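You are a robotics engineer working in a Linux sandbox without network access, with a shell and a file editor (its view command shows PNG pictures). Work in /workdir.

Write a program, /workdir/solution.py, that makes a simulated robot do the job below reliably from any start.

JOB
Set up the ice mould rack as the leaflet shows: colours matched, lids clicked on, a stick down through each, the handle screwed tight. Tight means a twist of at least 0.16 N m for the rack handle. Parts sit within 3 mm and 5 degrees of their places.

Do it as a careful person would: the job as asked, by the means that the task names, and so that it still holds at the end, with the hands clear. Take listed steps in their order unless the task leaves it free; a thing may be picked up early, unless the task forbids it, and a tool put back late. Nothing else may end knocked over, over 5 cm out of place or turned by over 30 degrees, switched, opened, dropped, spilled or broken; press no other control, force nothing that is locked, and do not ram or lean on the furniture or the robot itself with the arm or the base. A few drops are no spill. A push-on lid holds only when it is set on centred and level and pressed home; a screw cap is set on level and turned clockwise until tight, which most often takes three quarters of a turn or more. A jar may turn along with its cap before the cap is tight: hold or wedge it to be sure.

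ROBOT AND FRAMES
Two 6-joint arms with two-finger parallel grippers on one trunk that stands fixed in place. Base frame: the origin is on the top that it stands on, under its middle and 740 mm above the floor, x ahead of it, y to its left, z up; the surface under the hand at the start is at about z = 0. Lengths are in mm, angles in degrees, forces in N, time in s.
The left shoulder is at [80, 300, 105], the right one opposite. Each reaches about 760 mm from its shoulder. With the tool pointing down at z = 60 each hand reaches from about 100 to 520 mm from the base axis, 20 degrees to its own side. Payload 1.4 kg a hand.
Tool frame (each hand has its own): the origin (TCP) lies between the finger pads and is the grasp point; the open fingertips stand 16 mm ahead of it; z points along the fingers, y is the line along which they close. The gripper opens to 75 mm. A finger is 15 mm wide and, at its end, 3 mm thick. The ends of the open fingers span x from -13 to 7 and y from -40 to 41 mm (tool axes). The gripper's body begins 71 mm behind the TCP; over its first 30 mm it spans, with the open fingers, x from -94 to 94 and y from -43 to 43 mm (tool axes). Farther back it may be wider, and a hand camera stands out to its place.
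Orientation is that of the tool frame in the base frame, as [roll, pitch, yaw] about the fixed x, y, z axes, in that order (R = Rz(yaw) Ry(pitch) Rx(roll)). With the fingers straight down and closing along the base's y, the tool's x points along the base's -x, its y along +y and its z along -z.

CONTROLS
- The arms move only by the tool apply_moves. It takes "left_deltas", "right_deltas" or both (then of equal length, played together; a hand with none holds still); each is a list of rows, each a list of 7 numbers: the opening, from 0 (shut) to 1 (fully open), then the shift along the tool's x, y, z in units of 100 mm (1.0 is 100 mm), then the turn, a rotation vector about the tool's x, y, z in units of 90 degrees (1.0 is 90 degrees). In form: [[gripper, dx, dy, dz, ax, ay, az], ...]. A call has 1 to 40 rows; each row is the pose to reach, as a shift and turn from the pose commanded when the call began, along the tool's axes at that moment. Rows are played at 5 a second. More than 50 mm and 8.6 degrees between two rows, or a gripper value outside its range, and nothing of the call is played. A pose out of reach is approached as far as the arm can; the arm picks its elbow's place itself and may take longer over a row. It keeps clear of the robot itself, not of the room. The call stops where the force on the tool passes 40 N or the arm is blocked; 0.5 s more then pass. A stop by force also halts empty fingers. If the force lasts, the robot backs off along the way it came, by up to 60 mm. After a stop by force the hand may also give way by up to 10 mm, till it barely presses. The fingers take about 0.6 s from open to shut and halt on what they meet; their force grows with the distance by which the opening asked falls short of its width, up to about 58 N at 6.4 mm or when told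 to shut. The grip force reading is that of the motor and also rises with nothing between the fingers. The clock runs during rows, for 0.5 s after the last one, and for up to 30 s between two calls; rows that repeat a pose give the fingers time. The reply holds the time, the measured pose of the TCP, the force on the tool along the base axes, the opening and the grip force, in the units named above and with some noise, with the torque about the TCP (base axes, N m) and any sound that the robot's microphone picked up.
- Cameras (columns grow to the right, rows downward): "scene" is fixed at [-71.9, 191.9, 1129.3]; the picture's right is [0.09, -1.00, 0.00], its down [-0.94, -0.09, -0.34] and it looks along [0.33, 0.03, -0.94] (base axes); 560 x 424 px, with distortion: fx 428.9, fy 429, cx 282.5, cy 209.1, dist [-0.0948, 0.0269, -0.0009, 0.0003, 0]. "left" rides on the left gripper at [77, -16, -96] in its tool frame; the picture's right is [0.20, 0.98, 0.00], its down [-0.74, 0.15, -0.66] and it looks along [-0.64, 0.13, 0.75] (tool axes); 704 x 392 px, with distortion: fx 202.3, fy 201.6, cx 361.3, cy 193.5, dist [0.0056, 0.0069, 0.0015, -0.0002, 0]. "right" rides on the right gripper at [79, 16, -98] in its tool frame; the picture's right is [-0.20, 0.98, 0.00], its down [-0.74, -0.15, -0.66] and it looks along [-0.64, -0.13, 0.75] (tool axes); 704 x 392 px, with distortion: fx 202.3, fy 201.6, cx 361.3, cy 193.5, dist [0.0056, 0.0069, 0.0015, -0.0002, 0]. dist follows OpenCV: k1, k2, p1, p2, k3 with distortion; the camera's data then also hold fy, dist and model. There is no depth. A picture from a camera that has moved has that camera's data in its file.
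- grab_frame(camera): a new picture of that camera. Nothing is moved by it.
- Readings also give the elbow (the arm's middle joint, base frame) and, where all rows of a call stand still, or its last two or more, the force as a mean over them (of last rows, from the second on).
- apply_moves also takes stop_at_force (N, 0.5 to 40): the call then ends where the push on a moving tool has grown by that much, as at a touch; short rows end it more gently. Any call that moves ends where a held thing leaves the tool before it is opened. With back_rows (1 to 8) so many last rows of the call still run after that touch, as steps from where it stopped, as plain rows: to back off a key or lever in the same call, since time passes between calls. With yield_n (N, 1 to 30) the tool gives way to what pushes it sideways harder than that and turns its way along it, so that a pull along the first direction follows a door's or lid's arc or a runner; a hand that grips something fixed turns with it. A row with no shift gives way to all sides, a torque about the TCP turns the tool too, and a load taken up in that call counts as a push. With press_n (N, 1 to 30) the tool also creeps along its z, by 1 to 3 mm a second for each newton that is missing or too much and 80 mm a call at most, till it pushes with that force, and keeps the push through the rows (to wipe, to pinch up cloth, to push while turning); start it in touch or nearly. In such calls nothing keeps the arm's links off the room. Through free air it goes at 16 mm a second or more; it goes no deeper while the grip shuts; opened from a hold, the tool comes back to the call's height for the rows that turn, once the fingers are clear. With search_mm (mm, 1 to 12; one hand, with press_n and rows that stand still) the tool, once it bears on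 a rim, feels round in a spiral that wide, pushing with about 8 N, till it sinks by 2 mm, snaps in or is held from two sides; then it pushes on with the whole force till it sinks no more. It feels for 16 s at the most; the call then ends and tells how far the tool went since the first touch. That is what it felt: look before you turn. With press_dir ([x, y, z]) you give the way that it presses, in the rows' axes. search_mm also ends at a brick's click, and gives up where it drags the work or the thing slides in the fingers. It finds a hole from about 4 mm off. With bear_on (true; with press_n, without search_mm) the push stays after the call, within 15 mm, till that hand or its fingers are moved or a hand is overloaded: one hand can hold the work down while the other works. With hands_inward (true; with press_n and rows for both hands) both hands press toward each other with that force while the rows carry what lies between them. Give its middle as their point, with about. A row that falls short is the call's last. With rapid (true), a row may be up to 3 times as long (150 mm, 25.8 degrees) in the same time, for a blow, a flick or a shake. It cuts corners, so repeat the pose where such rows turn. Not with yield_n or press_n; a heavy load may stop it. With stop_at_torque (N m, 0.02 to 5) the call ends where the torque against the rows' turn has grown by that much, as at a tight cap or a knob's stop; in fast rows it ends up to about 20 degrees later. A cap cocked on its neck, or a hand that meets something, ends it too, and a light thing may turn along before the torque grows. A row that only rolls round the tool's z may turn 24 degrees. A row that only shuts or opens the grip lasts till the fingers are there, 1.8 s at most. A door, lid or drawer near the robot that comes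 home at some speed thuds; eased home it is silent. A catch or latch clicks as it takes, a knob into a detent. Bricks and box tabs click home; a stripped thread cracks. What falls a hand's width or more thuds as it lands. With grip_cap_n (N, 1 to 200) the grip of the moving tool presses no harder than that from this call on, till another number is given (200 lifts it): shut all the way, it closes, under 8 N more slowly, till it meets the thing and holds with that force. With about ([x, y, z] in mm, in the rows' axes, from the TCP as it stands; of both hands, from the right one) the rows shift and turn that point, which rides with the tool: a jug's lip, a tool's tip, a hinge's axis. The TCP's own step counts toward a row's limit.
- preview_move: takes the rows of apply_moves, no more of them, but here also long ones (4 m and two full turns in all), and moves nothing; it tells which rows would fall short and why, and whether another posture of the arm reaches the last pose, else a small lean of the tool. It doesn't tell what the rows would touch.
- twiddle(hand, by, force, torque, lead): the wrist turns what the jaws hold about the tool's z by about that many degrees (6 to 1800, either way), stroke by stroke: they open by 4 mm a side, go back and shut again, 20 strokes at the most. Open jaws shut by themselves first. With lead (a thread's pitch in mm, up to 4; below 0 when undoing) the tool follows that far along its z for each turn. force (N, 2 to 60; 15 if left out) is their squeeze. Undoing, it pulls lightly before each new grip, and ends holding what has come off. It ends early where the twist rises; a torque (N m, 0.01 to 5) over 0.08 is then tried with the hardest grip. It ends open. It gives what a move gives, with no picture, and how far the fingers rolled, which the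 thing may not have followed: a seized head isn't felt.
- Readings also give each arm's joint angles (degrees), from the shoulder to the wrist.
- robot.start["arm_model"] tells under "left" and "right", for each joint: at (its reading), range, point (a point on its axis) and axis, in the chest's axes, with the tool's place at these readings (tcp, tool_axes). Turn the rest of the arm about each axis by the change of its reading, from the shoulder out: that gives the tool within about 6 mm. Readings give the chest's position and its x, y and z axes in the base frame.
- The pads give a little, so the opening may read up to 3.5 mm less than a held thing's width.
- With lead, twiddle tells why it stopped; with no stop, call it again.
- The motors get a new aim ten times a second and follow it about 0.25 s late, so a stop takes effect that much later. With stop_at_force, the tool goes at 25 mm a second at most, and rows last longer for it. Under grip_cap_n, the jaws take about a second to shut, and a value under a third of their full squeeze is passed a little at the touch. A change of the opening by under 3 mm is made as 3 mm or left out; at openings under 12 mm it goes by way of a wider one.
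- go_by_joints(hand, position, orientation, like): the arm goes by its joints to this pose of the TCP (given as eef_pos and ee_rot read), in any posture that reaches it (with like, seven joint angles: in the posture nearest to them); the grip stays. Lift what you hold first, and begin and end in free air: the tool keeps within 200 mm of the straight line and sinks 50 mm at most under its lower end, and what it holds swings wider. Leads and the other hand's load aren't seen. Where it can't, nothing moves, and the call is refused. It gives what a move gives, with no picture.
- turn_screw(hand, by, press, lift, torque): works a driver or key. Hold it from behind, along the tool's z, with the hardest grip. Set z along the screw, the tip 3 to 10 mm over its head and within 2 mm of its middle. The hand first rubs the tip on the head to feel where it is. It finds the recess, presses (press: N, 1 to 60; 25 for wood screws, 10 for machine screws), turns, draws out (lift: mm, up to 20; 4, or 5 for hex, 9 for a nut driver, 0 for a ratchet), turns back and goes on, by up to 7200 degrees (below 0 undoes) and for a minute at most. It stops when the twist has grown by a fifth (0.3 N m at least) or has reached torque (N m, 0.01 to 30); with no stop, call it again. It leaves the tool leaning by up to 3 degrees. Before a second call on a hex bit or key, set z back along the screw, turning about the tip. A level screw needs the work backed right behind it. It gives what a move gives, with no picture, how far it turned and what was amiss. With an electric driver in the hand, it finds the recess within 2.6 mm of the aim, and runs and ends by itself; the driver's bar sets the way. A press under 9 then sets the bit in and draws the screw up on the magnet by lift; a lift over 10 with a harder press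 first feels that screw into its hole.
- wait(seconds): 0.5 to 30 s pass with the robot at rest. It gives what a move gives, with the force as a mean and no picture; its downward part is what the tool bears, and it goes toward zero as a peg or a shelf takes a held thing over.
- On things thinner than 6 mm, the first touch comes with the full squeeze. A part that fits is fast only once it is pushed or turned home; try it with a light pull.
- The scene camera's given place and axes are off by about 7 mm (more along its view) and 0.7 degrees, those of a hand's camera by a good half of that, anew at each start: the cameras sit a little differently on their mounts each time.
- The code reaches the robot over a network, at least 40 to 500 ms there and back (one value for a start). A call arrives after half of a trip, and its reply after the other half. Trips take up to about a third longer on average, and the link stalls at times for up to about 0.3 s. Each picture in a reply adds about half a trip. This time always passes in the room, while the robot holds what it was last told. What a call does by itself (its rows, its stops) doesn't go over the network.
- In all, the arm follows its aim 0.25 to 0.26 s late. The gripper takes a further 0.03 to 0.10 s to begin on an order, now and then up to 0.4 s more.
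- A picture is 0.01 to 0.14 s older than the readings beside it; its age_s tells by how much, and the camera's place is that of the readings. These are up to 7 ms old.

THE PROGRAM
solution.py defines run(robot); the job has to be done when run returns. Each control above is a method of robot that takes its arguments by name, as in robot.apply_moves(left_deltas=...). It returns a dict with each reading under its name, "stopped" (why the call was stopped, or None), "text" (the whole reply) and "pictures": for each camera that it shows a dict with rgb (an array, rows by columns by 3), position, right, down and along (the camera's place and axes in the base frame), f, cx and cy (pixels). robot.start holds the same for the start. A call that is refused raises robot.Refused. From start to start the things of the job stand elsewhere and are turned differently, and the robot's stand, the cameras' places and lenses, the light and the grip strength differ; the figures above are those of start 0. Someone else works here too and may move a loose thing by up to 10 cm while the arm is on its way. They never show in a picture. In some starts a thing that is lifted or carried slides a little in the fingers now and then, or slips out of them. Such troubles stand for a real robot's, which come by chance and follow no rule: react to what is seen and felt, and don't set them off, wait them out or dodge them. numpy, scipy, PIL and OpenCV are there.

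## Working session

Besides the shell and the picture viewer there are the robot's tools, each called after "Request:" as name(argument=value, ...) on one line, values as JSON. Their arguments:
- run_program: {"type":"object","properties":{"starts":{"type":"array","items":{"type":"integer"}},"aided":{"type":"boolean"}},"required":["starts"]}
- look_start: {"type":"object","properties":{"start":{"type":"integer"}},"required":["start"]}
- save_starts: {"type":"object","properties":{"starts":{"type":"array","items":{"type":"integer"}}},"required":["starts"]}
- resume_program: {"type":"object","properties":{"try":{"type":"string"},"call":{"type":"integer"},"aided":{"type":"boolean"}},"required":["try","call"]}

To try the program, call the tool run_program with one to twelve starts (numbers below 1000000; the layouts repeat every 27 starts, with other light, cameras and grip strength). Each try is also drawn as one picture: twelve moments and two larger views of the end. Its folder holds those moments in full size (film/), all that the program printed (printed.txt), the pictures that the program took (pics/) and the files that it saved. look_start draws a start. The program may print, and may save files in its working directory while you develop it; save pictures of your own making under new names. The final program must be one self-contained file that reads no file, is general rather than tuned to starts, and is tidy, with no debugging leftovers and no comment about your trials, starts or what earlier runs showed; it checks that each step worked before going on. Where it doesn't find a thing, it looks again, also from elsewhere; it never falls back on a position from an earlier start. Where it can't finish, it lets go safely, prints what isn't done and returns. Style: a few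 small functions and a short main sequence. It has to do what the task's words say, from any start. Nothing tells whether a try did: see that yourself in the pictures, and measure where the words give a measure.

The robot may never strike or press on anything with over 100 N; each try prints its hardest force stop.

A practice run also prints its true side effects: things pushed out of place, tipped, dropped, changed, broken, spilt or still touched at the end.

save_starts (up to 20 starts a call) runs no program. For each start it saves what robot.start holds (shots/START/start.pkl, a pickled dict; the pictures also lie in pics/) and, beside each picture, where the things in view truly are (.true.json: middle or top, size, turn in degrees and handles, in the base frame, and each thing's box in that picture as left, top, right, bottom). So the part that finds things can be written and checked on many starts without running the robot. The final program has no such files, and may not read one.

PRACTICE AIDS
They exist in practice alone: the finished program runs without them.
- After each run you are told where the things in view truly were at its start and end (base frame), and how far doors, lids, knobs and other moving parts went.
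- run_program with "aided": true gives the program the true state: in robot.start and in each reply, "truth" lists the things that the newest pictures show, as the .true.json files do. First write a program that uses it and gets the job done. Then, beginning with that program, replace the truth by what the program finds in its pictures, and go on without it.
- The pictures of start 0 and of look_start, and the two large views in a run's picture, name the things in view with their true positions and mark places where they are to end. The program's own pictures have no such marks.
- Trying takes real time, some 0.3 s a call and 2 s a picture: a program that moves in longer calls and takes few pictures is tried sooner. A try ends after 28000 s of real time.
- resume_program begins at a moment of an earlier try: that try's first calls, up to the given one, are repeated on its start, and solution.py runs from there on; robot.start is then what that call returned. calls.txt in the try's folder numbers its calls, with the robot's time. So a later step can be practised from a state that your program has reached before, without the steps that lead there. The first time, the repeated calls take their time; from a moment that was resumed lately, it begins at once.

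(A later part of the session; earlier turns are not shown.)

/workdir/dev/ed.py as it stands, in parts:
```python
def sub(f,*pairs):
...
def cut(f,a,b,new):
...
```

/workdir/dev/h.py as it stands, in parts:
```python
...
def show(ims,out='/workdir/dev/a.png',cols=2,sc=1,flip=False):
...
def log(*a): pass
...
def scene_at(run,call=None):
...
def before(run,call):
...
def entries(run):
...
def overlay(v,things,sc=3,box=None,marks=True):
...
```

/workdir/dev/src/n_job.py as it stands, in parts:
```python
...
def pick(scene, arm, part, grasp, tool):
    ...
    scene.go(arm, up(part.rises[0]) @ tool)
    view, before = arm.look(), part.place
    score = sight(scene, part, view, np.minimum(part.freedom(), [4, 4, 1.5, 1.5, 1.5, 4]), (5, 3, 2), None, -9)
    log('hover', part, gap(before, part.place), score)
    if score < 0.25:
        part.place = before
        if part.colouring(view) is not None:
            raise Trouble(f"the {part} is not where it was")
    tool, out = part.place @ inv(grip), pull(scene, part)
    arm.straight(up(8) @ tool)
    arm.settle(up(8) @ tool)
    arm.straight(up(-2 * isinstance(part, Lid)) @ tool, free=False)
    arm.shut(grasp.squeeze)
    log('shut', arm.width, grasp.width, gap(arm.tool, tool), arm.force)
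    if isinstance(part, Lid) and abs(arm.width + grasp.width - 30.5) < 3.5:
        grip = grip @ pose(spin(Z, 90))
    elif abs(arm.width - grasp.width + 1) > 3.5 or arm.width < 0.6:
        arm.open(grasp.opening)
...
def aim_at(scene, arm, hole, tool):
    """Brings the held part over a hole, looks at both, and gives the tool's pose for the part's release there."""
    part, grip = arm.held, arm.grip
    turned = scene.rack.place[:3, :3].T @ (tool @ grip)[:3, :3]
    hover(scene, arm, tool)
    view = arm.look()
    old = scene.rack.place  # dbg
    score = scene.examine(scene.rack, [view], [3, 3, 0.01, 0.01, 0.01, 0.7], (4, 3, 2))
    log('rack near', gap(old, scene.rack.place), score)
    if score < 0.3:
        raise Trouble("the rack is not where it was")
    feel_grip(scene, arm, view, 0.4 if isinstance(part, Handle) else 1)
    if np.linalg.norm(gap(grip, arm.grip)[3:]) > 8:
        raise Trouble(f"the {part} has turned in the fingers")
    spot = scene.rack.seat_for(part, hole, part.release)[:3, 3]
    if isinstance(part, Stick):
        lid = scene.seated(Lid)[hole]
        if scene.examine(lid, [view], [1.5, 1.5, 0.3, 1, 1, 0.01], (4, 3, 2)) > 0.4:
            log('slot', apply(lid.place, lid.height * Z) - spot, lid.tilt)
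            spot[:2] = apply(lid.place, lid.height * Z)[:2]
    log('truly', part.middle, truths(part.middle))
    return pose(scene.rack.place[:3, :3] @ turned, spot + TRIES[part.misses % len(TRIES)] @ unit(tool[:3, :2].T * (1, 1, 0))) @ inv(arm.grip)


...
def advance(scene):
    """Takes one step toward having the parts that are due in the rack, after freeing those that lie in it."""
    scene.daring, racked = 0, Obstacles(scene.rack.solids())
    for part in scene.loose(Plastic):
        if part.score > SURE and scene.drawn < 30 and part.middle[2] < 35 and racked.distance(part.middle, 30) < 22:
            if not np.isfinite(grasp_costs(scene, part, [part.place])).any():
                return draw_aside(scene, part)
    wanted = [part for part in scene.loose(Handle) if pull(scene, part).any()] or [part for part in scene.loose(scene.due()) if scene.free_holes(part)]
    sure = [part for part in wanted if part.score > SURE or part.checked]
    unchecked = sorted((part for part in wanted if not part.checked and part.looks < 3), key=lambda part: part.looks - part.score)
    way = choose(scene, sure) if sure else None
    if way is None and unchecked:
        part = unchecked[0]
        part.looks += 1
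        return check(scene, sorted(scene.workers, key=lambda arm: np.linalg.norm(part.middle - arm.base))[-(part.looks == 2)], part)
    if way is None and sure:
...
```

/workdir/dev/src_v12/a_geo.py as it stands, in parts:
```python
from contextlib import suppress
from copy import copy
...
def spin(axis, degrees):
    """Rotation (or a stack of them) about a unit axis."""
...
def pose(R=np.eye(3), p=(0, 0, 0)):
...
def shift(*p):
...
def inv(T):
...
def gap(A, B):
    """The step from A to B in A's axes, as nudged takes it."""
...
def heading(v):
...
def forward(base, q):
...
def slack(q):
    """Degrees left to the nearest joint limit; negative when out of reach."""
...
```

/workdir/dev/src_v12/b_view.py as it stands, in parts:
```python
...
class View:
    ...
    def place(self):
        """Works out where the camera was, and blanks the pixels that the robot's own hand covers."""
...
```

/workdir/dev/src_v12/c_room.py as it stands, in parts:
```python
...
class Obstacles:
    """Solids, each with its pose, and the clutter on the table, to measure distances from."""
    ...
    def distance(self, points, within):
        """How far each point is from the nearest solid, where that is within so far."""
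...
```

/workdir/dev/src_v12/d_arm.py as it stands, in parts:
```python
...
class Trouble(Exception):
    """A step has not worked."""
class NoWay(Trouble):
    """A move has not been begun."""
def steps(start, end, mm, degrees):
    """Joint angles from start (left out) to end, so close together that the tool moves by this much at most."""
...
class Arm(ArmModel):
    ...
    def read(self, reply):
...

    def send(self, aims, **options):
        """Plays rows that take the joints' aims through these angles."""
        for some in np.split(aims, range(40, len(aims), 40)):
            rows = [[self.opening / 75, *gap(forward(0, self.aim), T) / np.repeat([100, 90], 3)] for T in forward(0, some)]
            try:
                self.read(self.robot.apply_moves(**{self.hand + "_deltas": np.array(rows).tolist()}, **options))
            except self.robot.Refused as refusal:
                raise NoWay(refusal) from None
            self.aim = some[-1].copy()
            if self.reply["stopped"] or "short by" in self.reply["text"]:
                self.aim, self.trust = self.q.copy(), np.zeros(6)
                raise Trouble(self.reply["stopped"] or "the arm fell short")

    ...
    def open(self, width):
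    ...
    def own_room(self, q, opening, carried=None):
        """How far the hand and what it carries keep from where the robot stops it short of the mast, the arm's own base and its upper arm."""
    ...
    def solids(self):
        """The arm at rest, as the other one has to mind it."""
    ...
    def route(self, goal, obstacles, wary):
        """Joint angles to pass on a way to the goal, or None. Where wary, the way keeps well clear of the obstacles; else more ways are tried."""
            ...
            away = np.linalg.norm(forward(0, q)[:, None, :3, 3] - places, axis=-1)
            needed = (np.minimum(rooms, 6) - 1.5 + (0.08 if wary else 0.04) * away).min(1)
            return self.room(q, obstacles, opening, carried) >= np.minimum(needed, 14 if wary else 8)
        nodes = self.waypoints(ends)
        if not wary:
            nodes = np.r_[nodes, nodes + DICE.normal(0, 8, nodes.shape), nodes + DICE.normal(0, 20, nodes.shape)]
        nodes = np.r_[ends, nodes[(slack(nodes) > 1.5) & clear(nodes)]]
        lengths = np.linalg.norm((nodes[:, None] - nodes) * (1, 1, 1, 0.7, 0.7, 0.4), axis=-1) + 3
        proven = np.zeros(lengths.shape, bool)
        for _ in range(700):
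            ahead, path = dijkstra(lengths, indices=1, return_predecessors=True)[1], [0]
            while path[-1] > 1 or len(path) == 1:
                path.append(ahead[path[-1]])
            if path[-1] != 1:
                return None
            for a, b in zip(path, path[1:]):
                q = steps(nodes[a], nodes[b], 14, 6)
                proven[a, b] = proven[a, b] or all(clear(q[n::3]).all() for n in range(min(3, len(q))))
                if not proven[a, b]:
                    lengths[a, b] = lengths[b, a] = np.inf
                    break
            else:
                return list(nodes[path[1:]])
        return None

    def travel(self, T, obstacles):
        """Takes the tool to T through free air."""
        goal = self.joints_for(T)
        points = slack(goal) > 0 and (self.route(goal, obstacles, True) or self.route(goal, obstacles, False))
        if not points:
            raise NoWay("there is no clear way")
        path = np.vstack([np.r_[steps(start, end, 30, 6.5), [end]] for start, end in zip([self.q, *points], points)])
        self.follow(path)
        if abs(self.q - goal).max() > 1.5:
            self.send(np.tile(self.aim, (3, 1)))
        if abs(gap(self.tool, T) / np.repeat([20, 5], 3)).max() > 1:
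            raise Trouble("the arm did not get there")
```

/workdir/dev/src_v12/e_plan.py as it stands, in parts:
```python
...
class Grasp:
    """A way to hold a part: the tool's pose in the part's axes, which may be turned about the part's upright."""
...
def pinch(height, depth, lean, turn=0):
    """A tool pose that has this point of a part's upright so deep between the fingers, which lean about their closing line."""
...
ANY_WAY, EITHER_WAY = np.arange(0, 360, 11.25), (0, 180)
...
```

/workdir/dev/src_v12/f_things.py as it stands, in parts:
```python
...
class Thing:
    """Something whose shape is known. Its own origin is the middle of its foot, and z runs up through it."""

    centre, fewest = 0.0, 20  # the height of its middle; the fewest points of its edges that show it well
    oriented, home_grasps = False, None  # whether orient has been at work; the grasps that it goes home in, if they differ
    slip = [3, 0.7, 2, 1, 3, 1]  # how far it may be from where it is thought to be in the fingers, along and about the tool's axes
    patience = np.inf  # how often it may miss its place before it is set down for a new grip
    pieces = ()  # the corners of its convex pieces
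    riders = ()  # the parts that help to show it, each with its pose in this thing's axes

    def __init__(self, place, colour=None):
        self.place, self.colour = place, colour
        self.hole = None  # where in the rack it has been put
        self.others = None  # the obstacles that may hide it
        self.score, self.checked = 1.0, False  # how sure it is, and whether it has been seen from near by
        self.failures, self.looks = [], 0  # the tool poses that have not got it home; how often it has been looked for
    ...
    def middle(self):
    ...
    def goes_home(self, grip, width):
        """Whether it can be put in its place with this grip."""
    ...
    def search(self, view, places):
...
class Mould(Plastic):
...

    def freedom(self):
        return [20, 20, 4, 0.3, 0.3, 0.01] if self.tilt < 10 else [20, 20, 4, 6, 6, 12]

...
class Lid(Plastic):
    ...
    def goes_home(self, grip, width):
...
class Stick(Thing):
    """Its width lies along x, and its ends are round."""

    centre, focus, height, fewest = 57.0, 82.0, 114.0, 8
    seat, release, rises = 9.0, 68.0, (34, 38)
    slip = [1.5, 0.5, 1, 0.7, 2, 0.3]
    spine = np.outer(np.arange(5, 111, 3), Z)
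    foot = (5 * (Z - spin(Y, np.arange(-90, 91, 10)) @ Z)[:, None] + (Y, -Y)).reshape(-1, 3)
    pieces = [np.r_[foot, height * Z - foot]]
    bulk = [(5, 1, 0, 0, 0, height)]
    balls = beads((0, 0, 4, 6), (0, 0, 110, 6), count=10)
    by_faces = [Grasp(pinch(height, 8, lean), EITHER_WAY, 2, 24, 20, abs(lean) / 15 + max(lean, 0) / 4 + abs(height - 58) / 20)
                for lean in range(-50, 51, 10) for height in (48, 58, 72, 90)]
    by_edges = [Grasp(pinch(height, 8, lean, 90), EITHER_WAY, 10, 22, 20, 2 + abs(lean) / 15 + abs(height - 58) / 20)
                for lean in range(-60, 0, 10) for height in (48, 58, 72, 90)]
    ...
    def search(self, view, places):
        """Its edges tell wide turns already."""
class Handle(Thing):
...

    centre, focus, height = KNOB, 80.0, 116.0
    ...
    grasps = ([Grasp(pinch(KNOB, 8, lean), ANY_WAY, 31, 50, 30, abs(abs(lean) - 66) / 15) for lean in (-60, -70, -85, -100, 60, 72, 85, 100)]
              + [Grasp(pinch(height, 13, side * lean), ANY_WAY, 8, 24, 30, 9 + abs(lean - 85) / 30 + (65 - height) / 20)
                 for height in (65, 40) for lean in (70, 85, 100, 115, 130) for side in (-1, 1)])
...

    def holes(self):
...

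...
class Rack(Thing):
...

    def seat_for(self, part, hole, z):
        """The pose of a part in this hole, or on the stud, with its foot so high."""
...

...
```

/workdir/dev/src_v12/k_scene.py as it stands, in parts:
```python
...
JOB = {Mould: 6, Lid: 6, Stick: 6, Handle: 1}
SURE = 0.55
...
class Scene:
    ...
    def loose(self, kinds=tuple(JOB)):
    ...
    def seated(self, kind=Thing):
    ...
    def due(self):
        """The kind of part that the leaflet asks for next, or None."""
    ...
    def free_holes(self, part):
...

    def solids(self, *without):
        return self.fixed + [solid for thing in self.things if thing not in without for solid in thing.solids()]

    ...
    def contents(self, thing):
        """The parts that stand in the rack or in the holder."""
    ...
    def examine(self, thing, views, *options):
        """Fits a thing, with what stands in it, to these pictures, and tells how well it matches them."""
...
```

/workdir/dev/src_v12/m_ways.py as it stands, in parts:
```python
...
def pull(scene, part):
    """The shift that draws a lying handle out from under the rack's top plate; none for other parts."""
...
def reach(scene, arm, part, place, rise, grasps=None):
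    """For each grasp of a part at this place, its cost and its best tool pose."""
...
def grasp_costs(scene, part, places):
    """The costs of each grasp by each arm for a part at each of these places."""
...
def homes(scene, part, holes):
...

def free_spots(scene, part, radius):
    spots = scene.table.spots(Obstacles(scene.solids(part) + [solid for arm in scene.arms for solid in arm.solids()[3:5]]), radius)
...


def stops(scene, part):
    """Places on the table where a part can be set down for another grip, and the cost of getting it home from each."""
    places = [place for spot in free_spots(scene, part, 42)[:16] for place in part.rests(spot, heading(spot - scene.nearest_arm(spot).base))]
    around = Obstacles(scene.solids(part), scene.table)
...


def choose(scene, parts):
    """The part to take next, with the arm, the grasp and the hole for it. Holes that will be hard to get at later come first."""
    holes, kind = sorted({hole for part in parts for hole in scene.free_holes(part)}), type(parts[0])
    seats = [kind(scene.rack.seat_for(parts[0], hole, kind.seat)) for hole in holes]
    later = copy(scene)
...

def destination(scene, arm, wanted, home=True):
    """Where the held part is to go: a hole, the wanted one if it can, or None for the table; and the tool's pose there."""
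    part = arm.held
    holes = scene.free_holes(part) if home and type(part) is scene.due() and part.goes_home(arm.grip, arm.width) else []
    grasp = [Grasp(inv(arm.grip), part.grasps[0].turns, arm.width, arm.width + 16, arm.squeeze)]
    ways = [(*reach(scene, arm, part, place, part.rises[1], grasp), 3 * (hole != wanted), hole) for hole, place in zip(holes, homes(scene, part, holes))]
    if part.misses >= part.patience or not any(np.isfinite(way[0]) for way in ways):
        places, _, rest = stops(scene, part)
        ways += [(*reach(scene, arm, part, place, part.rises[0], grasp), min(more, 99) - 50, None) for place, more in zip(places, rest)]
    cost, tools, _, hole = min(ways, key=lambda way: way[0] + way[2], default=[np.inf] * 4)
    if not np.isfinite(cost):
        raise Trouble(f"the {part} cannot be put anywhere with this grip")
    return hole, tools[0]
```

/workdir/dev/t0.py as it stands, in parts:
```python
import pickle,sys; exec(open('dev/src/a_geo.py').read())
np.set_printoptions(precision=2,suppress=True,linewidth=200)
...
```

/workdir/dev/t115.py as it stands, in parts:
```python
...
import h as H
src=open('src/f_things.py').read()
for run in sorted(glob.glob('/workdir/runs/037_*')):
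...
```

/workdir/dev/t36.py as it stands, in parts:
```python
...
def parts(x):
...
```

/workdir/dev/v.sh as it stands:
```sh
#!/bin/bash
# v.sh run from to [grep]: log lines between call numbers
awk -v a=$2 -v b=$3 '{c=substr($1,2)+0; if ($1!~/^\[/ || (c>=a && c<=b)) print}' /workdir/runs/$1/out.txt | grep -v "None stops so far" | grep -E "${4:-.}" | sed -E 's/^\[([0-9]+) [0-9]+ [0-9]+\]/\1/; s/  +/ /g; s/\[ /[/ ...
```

```bash
cd /workdir/dev; cat > t128.py <<'E'
from h import *
run='041_start165'; ims=[]
for c in (669,671):
    sc,v=before(run,c); H=sc.holder; st=sc.contents(H); print(c,H.place[:3,3],heading(H.place[:3,0]),[s.middle for s in st])
    for t in [H]+st: t.others=Obstacles(sc.solids(t))
    H.riders=[(p,inv(H.place)@p.place) for p in st]
    ims.append(overlay(v,[H]+st,2,(H.middle,400,330)))
    H.riders=()
    print(sc.examine(H,[v]),H.place[:3,3],heading(H.place[:3,0]))
    H.riders=[(p,inv(H.place)@p.place) for p in st]
    ims.append(overlay(v,[H]+st,2,(H.middle,400,330)))
show(ims)
E
python3 t128.py; grep -hE "hover stick" ../runs/041*/out.txt | sed -E 's/.*hover stick//' | tr -d '[]' | awk '{printf "%s,%s ", $1,$2}'
```

```text
669 [ 390.21 -120.27    8.  ] 90.44249414573235 [array([ 390.36, -138.27,   65.  ])]
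0.7339116909402176 [ 388.03 -117.98    8.  ] 90.50060750170059
671 [ 388.03 -117.98    8.  ] 90.50060750170059 [array([ 388.2 , -136.16,   65.  ])]
0.7791866793014937 [ 389.53 -128.23    8.  ] 90.1885572492411
0.6,-0.8 -4.1,-1.2 0.2,0.9 -0.6,0.6 1.7,0.6 1.,-1.5 -0.7,0. 3.3,1. 0.,1. -5.9,-3.5 0.,1.7 2.4,-2.2 1.8,-0.1 0.5,1.4 2.7,-0. 0.3,0. -0.1,0.9 1.5,-2.1 1.3,-1.4 -0.7,1.3 -0.4,-0.7 -0.4,0.2 1.8,-2. 4.,-2.6 0.7,1.1 0.4,0.1 0.3,0.3 1.2,0. -0.6,1.2 1.2,-0.5 -0.6,1.8 0.5,-0.6 2.8,-0.1 -0.4,0.1 0.9,1.9 1.6,0.2 -1.,2.4 0.7,1.1 0.7,-0. 6.8,-0.3 -0.2,0.3 1.7,-1. 0.4,0.8 1.6,1.2 0.,-0.2 0.9,-0.5 0.2,-1.3 1.9,-0.5 -0.5,2.3 -0.8,1.5 1.6,0.4 4.5,-1.5 1.6,-0.9 1.6,-2. 1.1,-0.6 0.1,-0.6 2.3,-1.1 -4.4,-3.1 -2.6,-3.3 -10.2,-1.1 1.1,0.4 3.,1. 1.6,0.4 1.8,0.9 0.2,0.9 3.,-1.2 
```

View /workdir/dev/a.png

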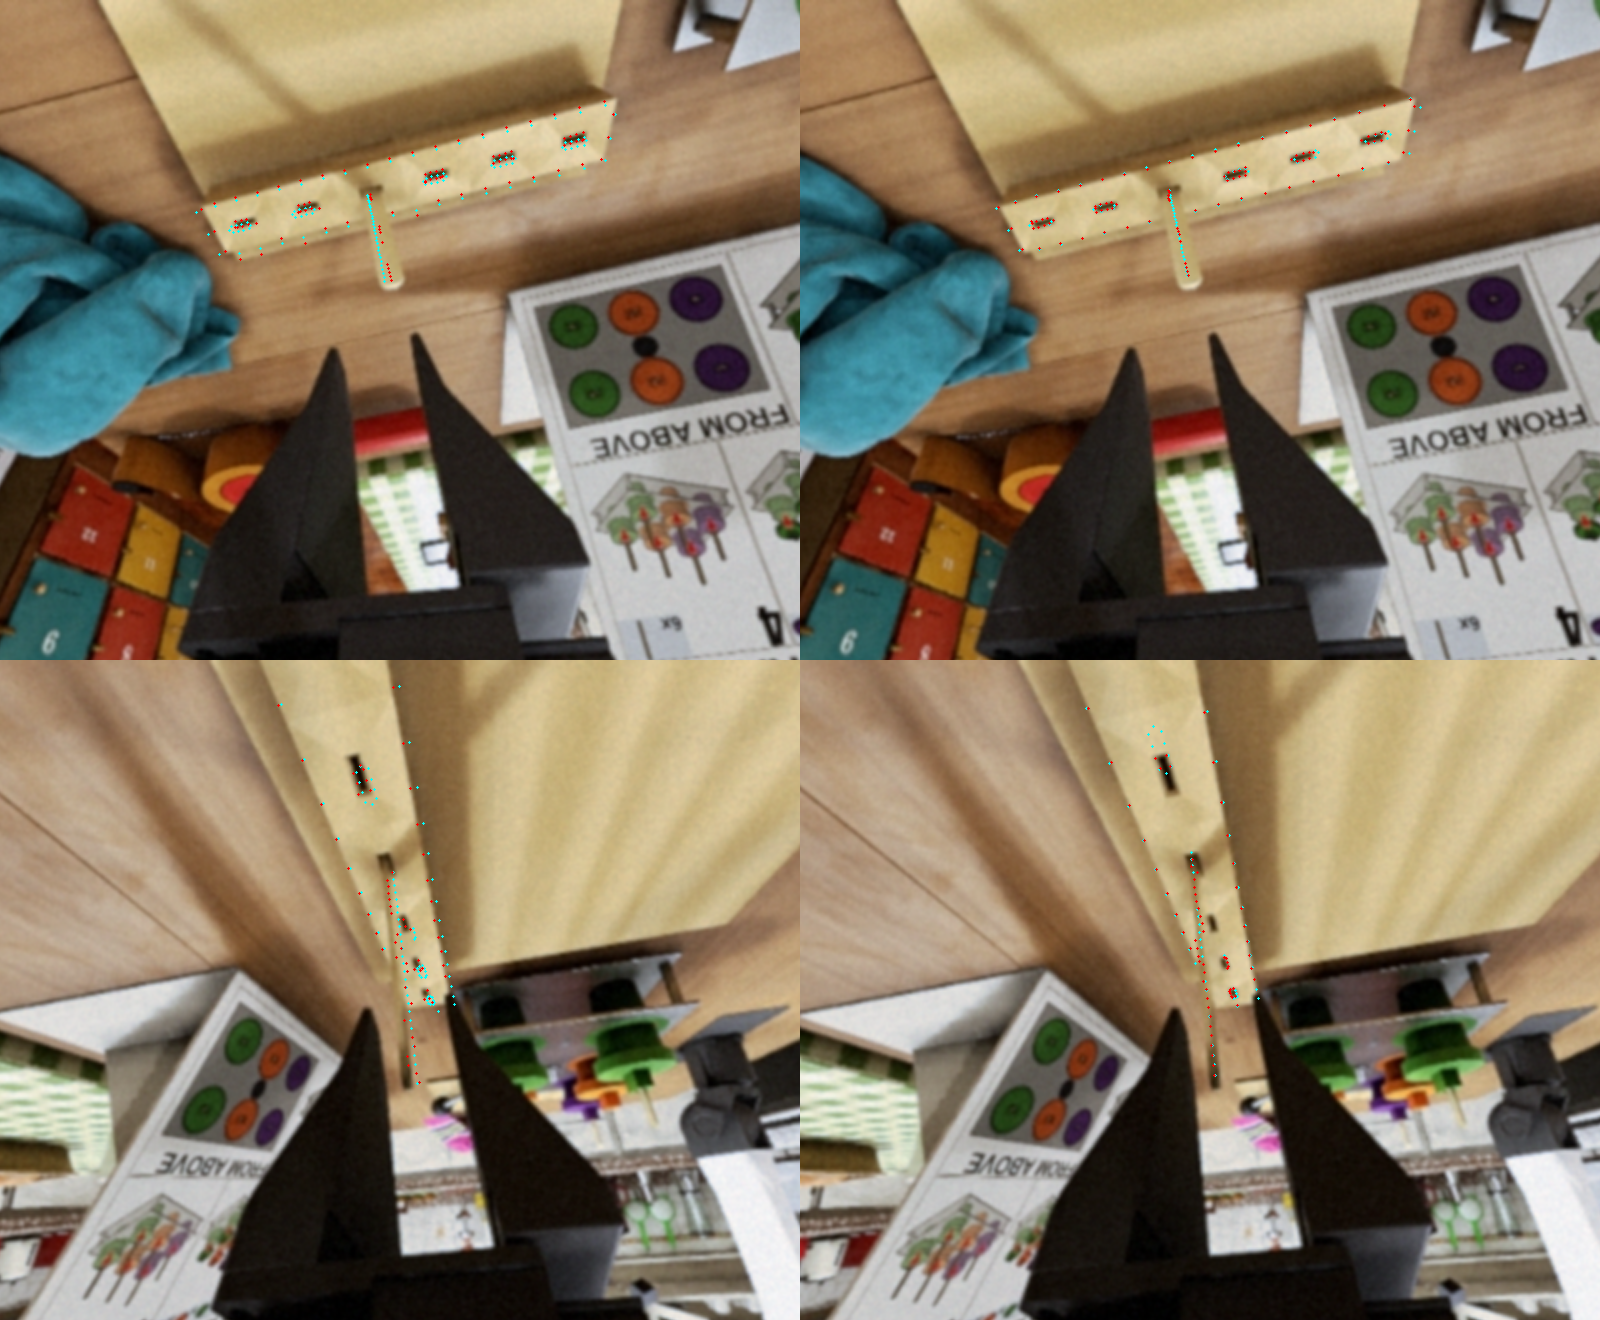

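```bash
cd /workdir/dev; cat > t129.py <<'E'
from h import *
import re
R=[]
for run in sorted(glob.glob('/workdir/runs/041_*')+glob.glob('/workdir/runs/037_*')):
    run=os.path.basename(run); E=entries(run); L=open(f'/workdir/runs/{run}/out.txt').read().split('\n')
    for i,l in enumerate(L):
        if 'hover stick' in l:
            c=int(l[1:].split()[0]); hv=np.array(re.search(r'stick \[([^\]]*)\]',l).group(1).split(),float)
            sh=[x for x in L[i:i+6] if ' shut ' in x]
            es=[e for e in E if e['call']>c][:3]
            if not sh or len(es)<2 or not all(e['held'] for e in es[:2]): continue
            w=float(sh[0].split('shut')[1].split()[0])
            g0,g1=es[0]['held'][2],es[1]['held'][2]
            sc,v=before(run,c); 
            d=(inv(g0)@g1)[:3,3]
            R.append((run,c,w>5,hv[0],hv[1],d[0],d[1],len(sc.contents(sc.holder))))
pickle.dump(R,open('sticks3.pkl','wb'))
A=np.array([r[2:] for r in R],float)
for e in (0,1):
    B=A[A[:,0]==e]; print(e,len(B),B[:,1:5].mean(0),B[:,1:5].std(0),np.corrcoef(B[:,1],B[:,3])[0,1],np.polyfit(B[:,1],B[:,3],1),np.std(B[:,1]+B[:,3]))
for r in R:
    if abs(r[3])>3.5 or abs(r[5])>3.5: print(r[:3],np.round(r[3:],1))
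E
python3 t129.py
```

```text
0 92 [ 0.11 -0.57 -0.62  0.13] [2.88 1.51 2.52 0.62] -0.6798307351897802 [-0.6  -0.55] 2.185945137239902
1 25 [ 0.22  0.64  0.01 -1.7 ] [0.6  0.78 0.41 1.34] 0.0113008526022896 [0.01 0.01] 0.7294444292620692
('037_start144', 576, False) [ 2.9 -0.3 -3.8  0.7  1. ]
('037_start145', 526, False) [ 3.6 -1.1 -2.2  0.   4. ]
('037_start145', 560, False) [-4.1 -1.   1.6  1.1  3. ]
('037_start145', 630, False) [-7.7 -2.6  6.5  0.7  1. ]
('037_start146', 570, False) [-5.9 -2.5  1.6  1.4  2. ]
('037_start147', 588, False) [ 0.3 -0.2  9.6  2.   2. ]
('037_start147', 620, False) [-6.  -1.3  1.3  1.2  1. ]
('037_start148', 501, False) [-5.4 -2.8  0.7  0.7  4. ]
('037_start149', 713, False) [-0.7  1.9 -3.6  0.5  5. ]
('037_start149', 746, False) [ 4.5 -5.8 -0.5 -0.4  4. ]
('037_start150', 623, False) [ 1.2  0.1 -4.   0.1  1. ]
('037_start151', 512, False) [-5.2 -3.3  1.7 -0.   5. ]
('037_start153', 584, False) [-7.8 -2.4  0.8  0.8  1. ]
('037_start155', 536, False) [-5.7 -1.6  2.   1.6  2. ]
('041_start156', 517, False) [-4.1 -1.2  3.  -0.3  5. ]
('041_start156', 647, False) [ 1.  -1.5 -5.4 -0.2  1. ]
('041_start157', 450, False) [ 3.3  1.  -4.  -0.   5. ]
('041_start157', 520, False) [-5.9 -3.5  2.5  0.6  3. ]
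('041_start159', 605, False) [ 4.  -2.6 -2.2 -0.5  1. ]
('041_start160', 432, False) [0.7 1.1 3.5 0.4 6. ]
('041_start162', 575, False) [ 6.8 -0.3 -3.  -0.8  3. ]
('041_start163', 791, False) [ 1.9 -0.5 -3.9 -0.2  1. ]
('041_start164', 539, False) [ 4.5 -1.5 -4.5  0.1  3. ]
('041_start165', 541, False) [ 0.1 -0.6 -4.2  0.   5. ]
('041_start165', 609, False) [-4.4 -3.1  3.7  0.6  3. ]
('041_start165', 671, False) [-10.2  -1.1   8.8   1.5   1. ]
('041_start167', 629, False) [ 3.  -1.2 -3.6 -0.3  1. ]
```

```bash
cd /workdir/dev; cat e12.py | head -14; W=230 ./v.sh 041_start159 630 637; W=230 ./v.sh 041_start162 497 501;  W=200 ./v.sh 041_start161 655 716 | grep -v "head pan" ; W=150 ./v.sh 041_start160 632 646
```

```text
import re
def run(robot):
    a=Arm(robot,'left')
    def edge(az,z,tilt,roll,side):
        rs=np.arange(300,20,-8); Ts=np.array([a.over(az,r,z,tilt,roll,side) for r in rs]); q=a.joints_for(Ts); idx=np.flatnonzero(slack(q)>0.5)
        if len(idx)<2: return '-'
        rows=[[a.opening/75,*gap(forward(a.base,a.aim),T)/np.repeat([100,90],3)] for T in Ts[idx]]
        t=robot.preview_move(left_deltas=np.array(rows).tolist())['text']; m=re.search(r'\(row (\d+): ([^;]*); short by ([\d.]+) mm and ([\d.]+)',t)
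        if not m or 'body' not in m[2]: return '<%d'%rs[idx[-1]]
        return ('>' if m[1]=='1' else '')+'%d'%(rs[idx[int(m[1])-1]]+float(m[3]))
    for op in (75,0):
        a.fingers(op); a.fingers(op); log('opening',op)
        log('roll',[(r,edge(0,30,0,r,0)) for r in range(-110,111,10)])
        for roll in (0,45,90,-90):
631 PLACED stick 4 [0.1 -0.5 0. -0.2 -0. 0. ] 1.00 
631 choose handle [250.1 416.1 27.2] 82.58 left 0 6
633 check handle [246.9 417.6 22. ] 83.60 0.70
633 choose handle [247.2 417.3 23.6] 84.69 left 0 6
635 hover handle [-0.1 -3.4 -1.2 -2.7 -0. 0.2] 0.61
636 >> apply_moves None left hand out of reach, approached as far as the arm can: row 2 (row 2: joint 6 at its end (1 is at the shoulder); short by 6.0 mm and 1.0 degrees)
636 TROUBLE the arm fell short
636 choose handle [248.5 415.8 23.6] 84.65 left 0 6
497 slid 0.00
500 >> apply_moves None left hand out of reach, approached as far as the arm can: row 3 (row 3: joint 4 at its end (1 is at the shoulder); short by 4.0 mm and 0.0 degrees)
656 check handle [390.1 384.6 23.4] 92.32 0.64
656 choose handle [392.1 384. 15.9] 84.55 left 9 None
658 hover handle [0.6 -2.9 -2.5 -0.9 -0.4 0.1] 0.79
662 shut 8.70 8 [-0.5 0.2 -0.1 0.1 -0.1 0.1] [-1.1 0. 0.9]
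663 TROUBLE stopped in row 3 (left hand): the held thing left the tool; the commanded pose is now the measured one
663 LOST handle [424.2 363.8 52.1] 0.00
673 choose handle [404.7 375.3 19.1] 85.50 left 5 None
675 check handle [406. 373.4 15.4] 84.85 0.83
675 choose handle [405.9 373.4 15.9] 84.85 left 6 None
677 hover handle [2.5 -0.7 -0.1 0.3 -1.2 -0. ] 0.79
683 shut 30.90 31 [0.8 -0.8 -2.6 0.1 -0.2 -0.6] [-1.7 0.3 -0.1]
685 in hand [-2.1 0.6 2.8 -0. -0.5 0.9] 0.58
685 deliver handle None [45.5 14.8 110.2 65. 1.2 87. ]
689 touch down handle [297.6 450.4 14.8] [0.3 -0.6 -0.2 0. 0. -0. ] [0.9 0.7 4.5]
692 choose handle [225.6 526.2 24. ] 85.00 left 1 6
694 check handle [219.6 525.8 19.8] 86.18 0.65
694 choose handle [220.4 525.6 23.8] 84.46 left 1 6
696 hover handle [1.5 -0.9 0.1 0.2 -0.7 -0. ] 0.68
700 shut 30.30 31 [0. -1.3 -0.9 0.2 0.1 -0. ] [0.3 -0.1 0.7]
701 swing -70.11 [60. 590. -0.] 70.11 [92.1 -46.3 162.8 -7.3 -1.6 -2.3] 22.63
705 touch down handle [60. 590. -0.] [6.4 -0.8 -1.2 0.1 1.4 0. ] [0.3 -1.5 3.6]
707 stands [57.5 594.5 3.9] [0.4 1.1 4.9]
708 swung [-1. -1.3 -2.4] [-0.4 1.3 6.5] 30.30
709 TROUBLE the arm fell short
710 swing -70.11 [60. 590. -0.] 70.11 [92.1 -46.3 162.8 -7.3 -1.6 -2.3] 22.63
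712 TROUBLE the arm did not get there
713 swing -70.11 [60. 590. -0.] 70.11 [92.1 -46.3 162.8 -7.3 -1.6 -2.3] 22.63
636 shut 8.10 8 [2. 0.9 2. 0.1 0.3 -0.3] [0.4 1.6 1.5]
638 wide 0 0 [12.8 -1.8 -8.5 -0.1 -34.7 -0.2]
638 in hand [-1.7 -0.2 2. -0.6 -0.8 -1.5] 0
638 deliver handle None [34.8 -24.4 150.4 15.9 -3.8 43.4]
642 >> apply_moves stopped in row 5 (left hand): the held thing left the tool; the commanded pose is now the measured one stopped in row 5 (left hand)
642 TROUBLE stopped in row 5 (left hand): the held thing left the tool; the commanded pose is now the measured one
642 LOST handle [272.2 467.7 33.8] 0.00
```

```bash
cd /workdir/dev; W=130 ./v.sh 041_start161 458 606 | grep -vE "head pan|truly|fed (9|8|7)[05]\.50 .* (9|8|7)[0-9]\.[0-9]\]" | head -70; W=150 ./v.sh 041_start163 375 432 | grep -v truly | head -50
```

```text
459 check stick [390.5 2. 65. ] 0.52 0.88
459 choose stick [390.5 2. 65. ] 0.52 left 16 2
461 hover stick [0.5 -0.6 0. 0.4 0. -0.1] 0.72
466 shut 0.90 2 [1.9 -0.2 -1.4 -0.1 0.3 -0.1] [2.2 -2.6 0.5]
469 rack [0.6 -0.6 0. -0. 0. -0.5] 0.73
469 in hand [-1.1 -0. -0.2 -0.1 -1.4 0. ] 1.00
469 deliver stick 2 [-13.7 1. 102.6 73.1 -8.4 73.4]
471 rack near [-0.7 1.3 0. -0. 0. 0. ] 0.73
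471 in hand [-0.3 -0. -0.1 -0. -0.4 0. ] 1.00
471 slot [1.1 1.2 25.6] 0.49
473 fed 100.50 [1. -1. 101.4] [1.6 -0.1 1.4]
477 TROUBLE the stick did not go in
480 rack [0.6 -2.6 0. -0. 0. -0.1] 0.78
480 in hand [-0.1 -0.1 0. 0. 0. -0. ] 1.00
480 deliver stick 5 [-38.7 -10.7 113.5 70.8 -6.5 48.3]
482 rack near [-0.3 0.4 0. -0. 0. -0.2] 0.81
482 in hand [0.3 0. 0.1 0. 0.4 -0. ] 1.00
482 slot [-0.2 0.5 25.6] 1.20
485 fed 100.50 [0.1 0.4 100.9] [1.4 -1.4 1.7]
494 slid 0.00
499 PLACED stick 5 [0.1 -0.2 -0. 0.3 0.1 0. ] 1.00 
499 choose stick [391.5 -33.3 65. ] 0.01 left 13 2
501 check stick [390.6 -33.4 65. ] 0.68 0.84
501 choose stick [390.6 -33.4 65. ] 0.68 left 13 2
503 hover stick [2.8 -0.1 0. -0. -0. -0.7] 0.78
508 shut 1.50 2 [-0.1 -0.5 -0.7 0.2 0.2 -0.1] [-0.6 0.5 -1.2]
511 rack [0.2 0.5 0. -0. 0. 0.2] 0.81
511 in hand [-0.3 -0.2 0. 0.1 -0.1 -0. ] 1.00
511 deliver stick 2 [-6.4 -0.4 101.7 75.2 -19.7 80.5]
513 rack near [-0.5 -0.7 -0. -0. 0. -0. ] 0.75
513 in hand [-1.7 0.1 -0.3 -0.2 -2.7 0. ] 1.00
513 slot [0.9 1.4 25.6] 0.90
516 fed 100.50 [0.6 0.5 100.4] [2.9 0.6 1.8]
520 fed 80.50 [0.3 -1.1 81. ] [1.3 0.5 1.2]
523 fed 65.50 [1.1 -0.4 66. ] [0.8 -0.8 0.6]
526 slid 0.00
531 PLACED stick 2 [0.1 -0.3 0. -0.2 -0.1 -0. ] 1.00 
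531 choose stick [390.4 41.4 65. ] 0.01 left 65 3
533 check stick [388.4 38.1 65. ] 0.42 0.90
533 choose stick [388.4 38.1 65. ] 0.42 left 65 3
535 hover stick [-0.4 0.1 -0. 0. -0. 0.1] 0.86
540 shut 9.60 10 [-0. 0.5 -0.6 0.2 0. -0.1] [2.1 -3.1 0.2]
543 rack [0.5 1.4 0. -0. 0. 0.1] 0.73
547 slides [np.float64(13.0), np.float64(12.0), np.float64(12.0)]
548 in hand [1.8 -0.4 11.9 0.3 0.2 -0. ] 1.00
548 deliver stick 3 [-14.2 -18.5 114.2 73.5 3. -16.7]
550 rack near [0. -1.1 0. 0. 0. -0.2] 0.70
550 in hand [0.1 -0.2 0.1 -0. 0.9 0. ] 1.00
550 slot [1.1 -0.7 25.5] 0.13
553 fed 100.50 [1. 0.1 100.9] [2.3 0.1 1.7]
555 TROUBLE the stick did not go in
558 rack [-0.2 0.8 0. 0. 0. -0.2] 0.75
558 in hand [-1.1 0.4 -0.3 -0.5 -3.7 0. ] 1.00
558 deliver stick 4 [-23.3 7.8 88.8 75.2 2.9 -25.4]
560 rack near [-0.3 -0.8 -0. -0. 0. 0. ] 0.78
560 in hand [0.3 0.1 0. 0.2 0.1 -0. ] 1.00
560 slot [0.6 -0.5 25.5] 0.23
565 fed 100.50 [0.1 -0.6 100.3] [2.4 0.2 1.5]
568 fed 85.50 [0.7 0.2 87. ] [1.3 -1.2 1.2]
574 slid 0.00
579 PLACED stick 4 [0.4 0. -0. -0. 0.7 -0. ] 1.00 
579 choose stick [389.2 -105.4 65. ] 0.01 left 55 3
581 check stick [389. -105.7 65. ] 1.35 0.85
581 choose stick [389. -105.7 65. ] 1.35 left 55 3
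583 hover stick [0.9 1.9 -0. 0.2 -0.6 0. ] 0.78
587 shut 9.30 10 [-1.2 0.5 0.4 -0. 0.1 -0. ] [0.3 -0.3 0.8]
590 rack [0.3 0.8 0. -0. 0. 0.4] 0.71
590 in hand [-0.9 -0.3 0. 0.1 -1.5 0. ] 1.00
590 deliver stick 3 [-25. -44.3 127.7 60. 15.5 -22.9]
592 rack near [1.1 -0.2 0. -0. 0. -0. ] 0.70
375 shut 11.30 11.50 [-0.1 0.6 -0.7 0.2 -0. -0.3] [-1.2 0. 4.5]
379 rack [-1.6 0.7 -0. 0. 0. 0.4] 0.67
379 in hand [0.3 0. -0.5 0.1 -0.3 0. ] 0.95
379 deliver green lid 5 [64.5 33.1 69.6 50.3 13.1 -22. ]
381 rack near [-0.4 -2. -0. -0. 0. -0.2] 0.68
381 in hand [-0. -0.1 0.1 0.3 -0.1 -0.2] 0.91
388 hooked [-0.9 2.7 7.3] [1. 2. 5.1] [19. -16. -16. 19. 33. 33. 33. 33.]
388 pressed 8 [-0.9 2.7 7.3] [1. 2. 5.1]
389 TROUBLE the green lid did not go in
392 rack [3.3 0.8 0. 0. 0. -0.1] 0.71
392 in hand [0.1 0. -0.2 -0.1 0.2 0.1] 0.93
392 deliver green lid 5 [64.2 33.2 69.6 50.3 13.3 -22. ]
394 rack near [-2.9 -0.9 -0. -0. 0. -0. ] 0.71
394 in hand [-0. 0.1 -0. 0.1 -0.1 -0.1] 0.96
403 hooked [1.1 2.2 7.7] [1.5 2.4 6.6] [19. -16. -16. 19. 33. 33. 33. 33.]
403 pressed 8 [1.1 2.2 7.7] [1.5 2.4 6.6]
404 TROUBLE the green lid did not go in
407 rack [2.6 1.1 0. 0. 0. 0.1] 0.70
407 in hand [0. 0.1 -0. -0.2 0.5 0.1] 0.94
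407 deliver green lid 5 [64.2 32.9 70.1 49.7 13.4 -21.9]
409 rack near [-2.9 -1.1 -0. -0. 0. 0. ] 0.70
409 in hand [-0. -0. -0. 0.3 -0.4 -0.2] 0.95
418 hooked [1.5 3.4 7.2] [1.8 2.1 4.3] [20. -16. -16. 21. 33. 33. 33. 33.]
418 pressed 8 [1.5 3.4 7.2] [1.8 2.1 4.3]
419 TROUBLE the green lid did not go in
421 in hand [-0.1 -0.1 0.3 0. 0.2 -0. ] 0.92
421 deliver green lid None [65.8 -7.6 137.2 24. 13.4 -21.5]
423 gone purple lid [135.1 139.5 10. ] 0.00
430 relocated purple mould [387 702 28] t101 0.31 | purple mould [630 -85 26] t83 0.31 | purple lid [132 140 14] t1 0.79
430 TROUBLE the purple lid seemed to be gone
432 in hand [-0.2 0.1 0. -0.1 0.5 0.1] 0.94
432 deliver green lid None [65.7 -8. 137.8 23.3 13.5 -21.5]
```

```bash
cd /workdir/dev; cat > /tmp/e.py <<'E'
from ed import *
sub('a_geo.py',('from contextlib import suppress','import re\nfrom contextlib import suppress'))
sub('d_arm.py',
('''    def send(self, aims, **options):
        """Plays rows that take the joints' aims through these angles."""
        for some in np.split(aims, range(40, len(aims), 40)):
            rows = [[self.opening / 75, *gap(forward(0, self.aim), T) / np.repeat([100, 90], 3)] for T in forward(0, some)]
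            try:
                self.read(self.robot.apply_moves(**{self.hand + "_deltas": np.array(rows).tolist()}, **options))
''','''    def rows(self, aims):
        rows = [[self.opening / 75, *gap(forward(0, self.aim), T) / np.repeat([100, 90], 3)] for T in forward(0, aims)]
        return {self.hand + "_deltas": np.array(rows).tolist()}

    def barred(self, path):
        """Where a way leads close by the robot's body: how many of its postures the robot would take before it stops short, if it would."""
        if self.own_room(path, self.opening).min() < 30:
            with suppress(self.robot.Refused):
                if short := re.search(r"row (\\d+): the arm would meet", self.robot.preview_move(**self.rows(path[:40]))["text"]):
                    return int(short[1]) - 1
        return None

    def send(self, aims, **options):
        """Plays rows that take the joints' aims through these angles."""
        for some in np.split(aims, range(40, len(aims), 40)):
            try:
                self.read(self.robot.apply_moves(**self.rows(some), **options))
'''),
('''        proven = np.zeros(lengths.shape, bool)
''','''        proven, refusals = np.zeros(lengths.shape, bool), 0
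'''),
('''            if path[-1] != 1:
                return None
''','''            if path[-1] != 1 or refusals > 15:
                return None
'''),
('''                if not proven[a, b]:
                    lengths[a, b] = lengths[b, a] = np.inf
                    break
            else:
                return list(nodes[path[1:]])
        return None
''','''                if not proven[a, b]:
                    break
            else:
                legs = [np.r_[steps(nodes[a], nodes[b], 30, 6.5), nodes[[b]]] for a, b in zip(path, path[1:])]
                if (taken := self.barred(np.vstack(legs))) is None:
                    return list(np.vstack(legs))
                leg, refusals = (np.cumsum([len(leg) for leg in legs]) <= taken).sum(), refusals + 1
                a, b = path[leg:leg + 2]
                log('barred', taken, leg, len(legs))
            lengths[a, b] = lengths[b, a] = np.inf
        return None
'''),
('''        points = slack(goal) > 0 and (self.route(goal, obstacles, True) or self.route(goal, obstacles, False))
        if not points:
            raise NoWay("there is no clear way")
        path = np.vstack([np.r_[steps(start, end, 30, 6.5), [end]] for start, end in zip([self.q, *points], points)])
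''','''        path = slack(goal) > 0 and (self.route(goal, obstacles, True) or self.route(goal, obstacles, False))
        if not path:
            raise NoWay("there is no clear way")
'''))
sub('k_scene.py',('''    def solids(self, *without):''','''    def when_due(self, part):
        """The scene with all in the rack that comes before this part."""
        later = copy(self)
        later.things = list(self.things)
        for kind in list(JOB)[:list(JOB).index(type(part))]:
            later.things += [self.rack.holding(kind, hole) for hole in range(6) if hole not in self.seated(kind)]
        return later

    def solids(self, *without):'''))
sub('f_things.py',('''    def freedom(self):
        return [8, 8, 0.01, 0.01, 0.01, 2]''','''    def holding(self, kind, hole):
        """A part of this kind as it will sit in this hole."""
        part = kind(self.seat_for(hole, kind.seat))
        part.hole = hole
        return part

    def freedom(self):
        return [8, 8, 0.01, 0.01, 0.01, 2]'''),
('def seat_for(self, part, hole, z):','def seat_for(self, hole, z):'),
('pinch(height, 13, side * lean), ANY_WAY, 8, 24, 30','pinch(height, 8 + abs(lean - 85) / 15, side * lean), ANY_WAY, 10, 24, 30'))
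sub('m_ways.py',('scene.rack.seat_for(part, hole, part.release)','scene.rack.seat_for(hole, part.release)'),
('[kind(scene.rack.seat_for(parts[0], hole, kind.seat)) for hole in holes]','[kind(scene.rack.seat_for(hole, kind.seat)) for hole in holes]'),
('''def free_spots(''','''def ill_placed(scene, part):
    """Whether a part has to be moved before its turn: it lies under the rack's top, or can be got at now but not beside the full rack."""
    if pull(scene, part).any():
        return True
    if part.score <= SURE or type(part) is scene.due() or Obstacles(scene.rack.solids()).distance(part.middle, 140) >= 140:
        return False
    return all(np.isfinite(grasp_costs(one, part, [part.place])).any() == (one is scene) for one in (scene.when_due(part), scene))


def free_spots('''),
('''    places = [place for spot in free_spots''','''    scene = scene.when_due(part)
    places = [place for spot in free_spots'''))
cut('m_ways.py','    grasp = [Grasp(inv(arm.grip)',None,'') if 0 else None
s=open('src/m_ways.py').read(); i=s.index('def destination')
s=s[:i]+'''def destination(scene, arm, wanted, home=True):
    """Where the held part is to go: a hole, the wanted one if it can, or None for the table; and the tool's pose there."""
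    def ways_to(place, rise, more, hole):
        return [(cost + more, hole, tool) for cost, tool in zip(*reach(scene, arm, part, place, rise, grasps)) if np.isfinite(cost)]
    part, tool = arm.held, inv(arm.grip)
    holes = scene.free_holes(part) if home and type(part) is scene.due() and part.goes_home(arm.grip, arm.width) else []
    grasps = [Grasp(pose(spin(tool[:3, 1], tilt)) @ tool, part.grasps[0].turns, arm.width, arm.width + 16, arm.squeeze, 5 * abs(tilt)) for tilt in part.tilts]
    ways = [way for hole, place in zip(holes, homes(scene, part, holes)) for way in ways_to(place, part.rises[1], 3 * (hole != wanted), hole)]
    if part.misses >= part.patience or not ways:
        places, _, rest = stops(scene, part)
        ways += [way for place, more in zip(places, rest) for way in ways_to(place, part.rises[0], min(more, 99) - 50, None)]
    if not ways:
        raise Trouble(f"the {part} cannot be put anywhere with this grip")
    return min(ways, key=lambda way: way[0])[1:]
'''
open('src/m_ways.py','w').write(s)
sub('f_things.py',('''    pieces = ()  # the corners''','''    tilts = [0]  # how it may lean as it is put in, if the arm cannot hold it upright there
    pieces = ()  # the corners'''),
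('''    slip = [1.5, 0.5, 1, 0.7, 2, 0.3]
''','''    slip, tilts = [1.5, 0.5, 1, 0.7, 2, 0.3], range(-15, 16, 5)
'''))
s=open('src/n_job.py').read(); s=s.replace('seat_for(part, ','seat_for('); open('src/n_job.py','w').write(s)
sub('n_job.py',('''    tool, out = part.place @ inv(grip), pull(scene, part)
''','''    if isinstance(part, Stick):  # seen edge-on, its distance shows badly
        farther = gap(before, part.place)[0]
        part.place = part.place @ shift((np.clip(0.4 * farther, -1.5, 1.5) - farther) * X)
    tool, out = part.place @ inv(grip), pull(scene, part)
'''),
('''[part for part in scene.loose(Handle) if pull(scene, part).any()] or''','''[part for part in scene.loose((Lid, Handle)) if ill_placed(scene, part)][:1] or'''))
E
PYTHONPATH=. python3 /tmp/e.py; grep -n "seat_for" src/*.py | cut -c1-150; cat > t130.py <<'E'
from h import *
for run in sorted(glob.glob('/workdir/runs/041_*')+glob.glob('/workdir/runs/037_*')):
    run=os.path.basename(run); sc=scene_at(run,60); t=time.time()
    bad=[p for p in sc.loose((Lid,Handle)) if ill_placed(sc,p)]; t=time.time()-t
    print(run,round(t,2),[(str(p),p.middle.round(),pull(sc,p).any(),choose(sc,[p]) is not None) for p in bad])
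E
python3 t130.py
```

```text
src/f_things.py:402:    def seat_for(self, hole, z):
src/f_things.py:408:        part = kind(self.seat_for(hole, kind.seat))
src/m_ways.py:33:    return [scene.rack.seat_for(hole, part.release) for hole in holes]
src/m_ways.py:74:    seats = [kind(scene.rack.seat_for(hole, kind.seat)) for hole in holes]
src/n_job.py:256:    spot = scene.rack.seat_for(hole, part.release)[:3, 3]
src/n_job.py:418:        part.hole, part.place = hole, scene.rack.seat_for(hole, part.seat)
src/n_job.py:432:        view = scene.look_at(arm, (scene.rack.middle + scene.rack.seat_for(hole, 48)[:3, 3]) / 2, tool[:3, :3], 140)
037_start144 0.26 [('handle', array([438., 144.,  19.]), np.False_, True)]
037_start145 0.14 []
037_start146 0.1 [('handle', array([244., 413.,  27.]), np.True_, True)]
037_start147 0.21 []
037_start148 0.09 []
037_start149 0.14 []
037_start150 0.16 []
037_start151 0.04 []
037_start152 0.15 []
037_start153 0.11 []
037_start154 0.2 []
037_start155 0.08 []
041_start156 0.09 []
041_start157 0.08 []
041_start158 0.08 []
041_start159 0.17 []
041_start160 0.11 []
041_start161 0.16 []
041_start162 0.12 []
041_start163 0.19 []
041_start164 0.07 []
041_start165 0.14 [('handle', array([449., 229.,  16.]), np.True_, True)]
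041_start166 0.21 []
041_start167 0.24 [('handle', array([473., 258.,  16.]), np.False_, True)]
```

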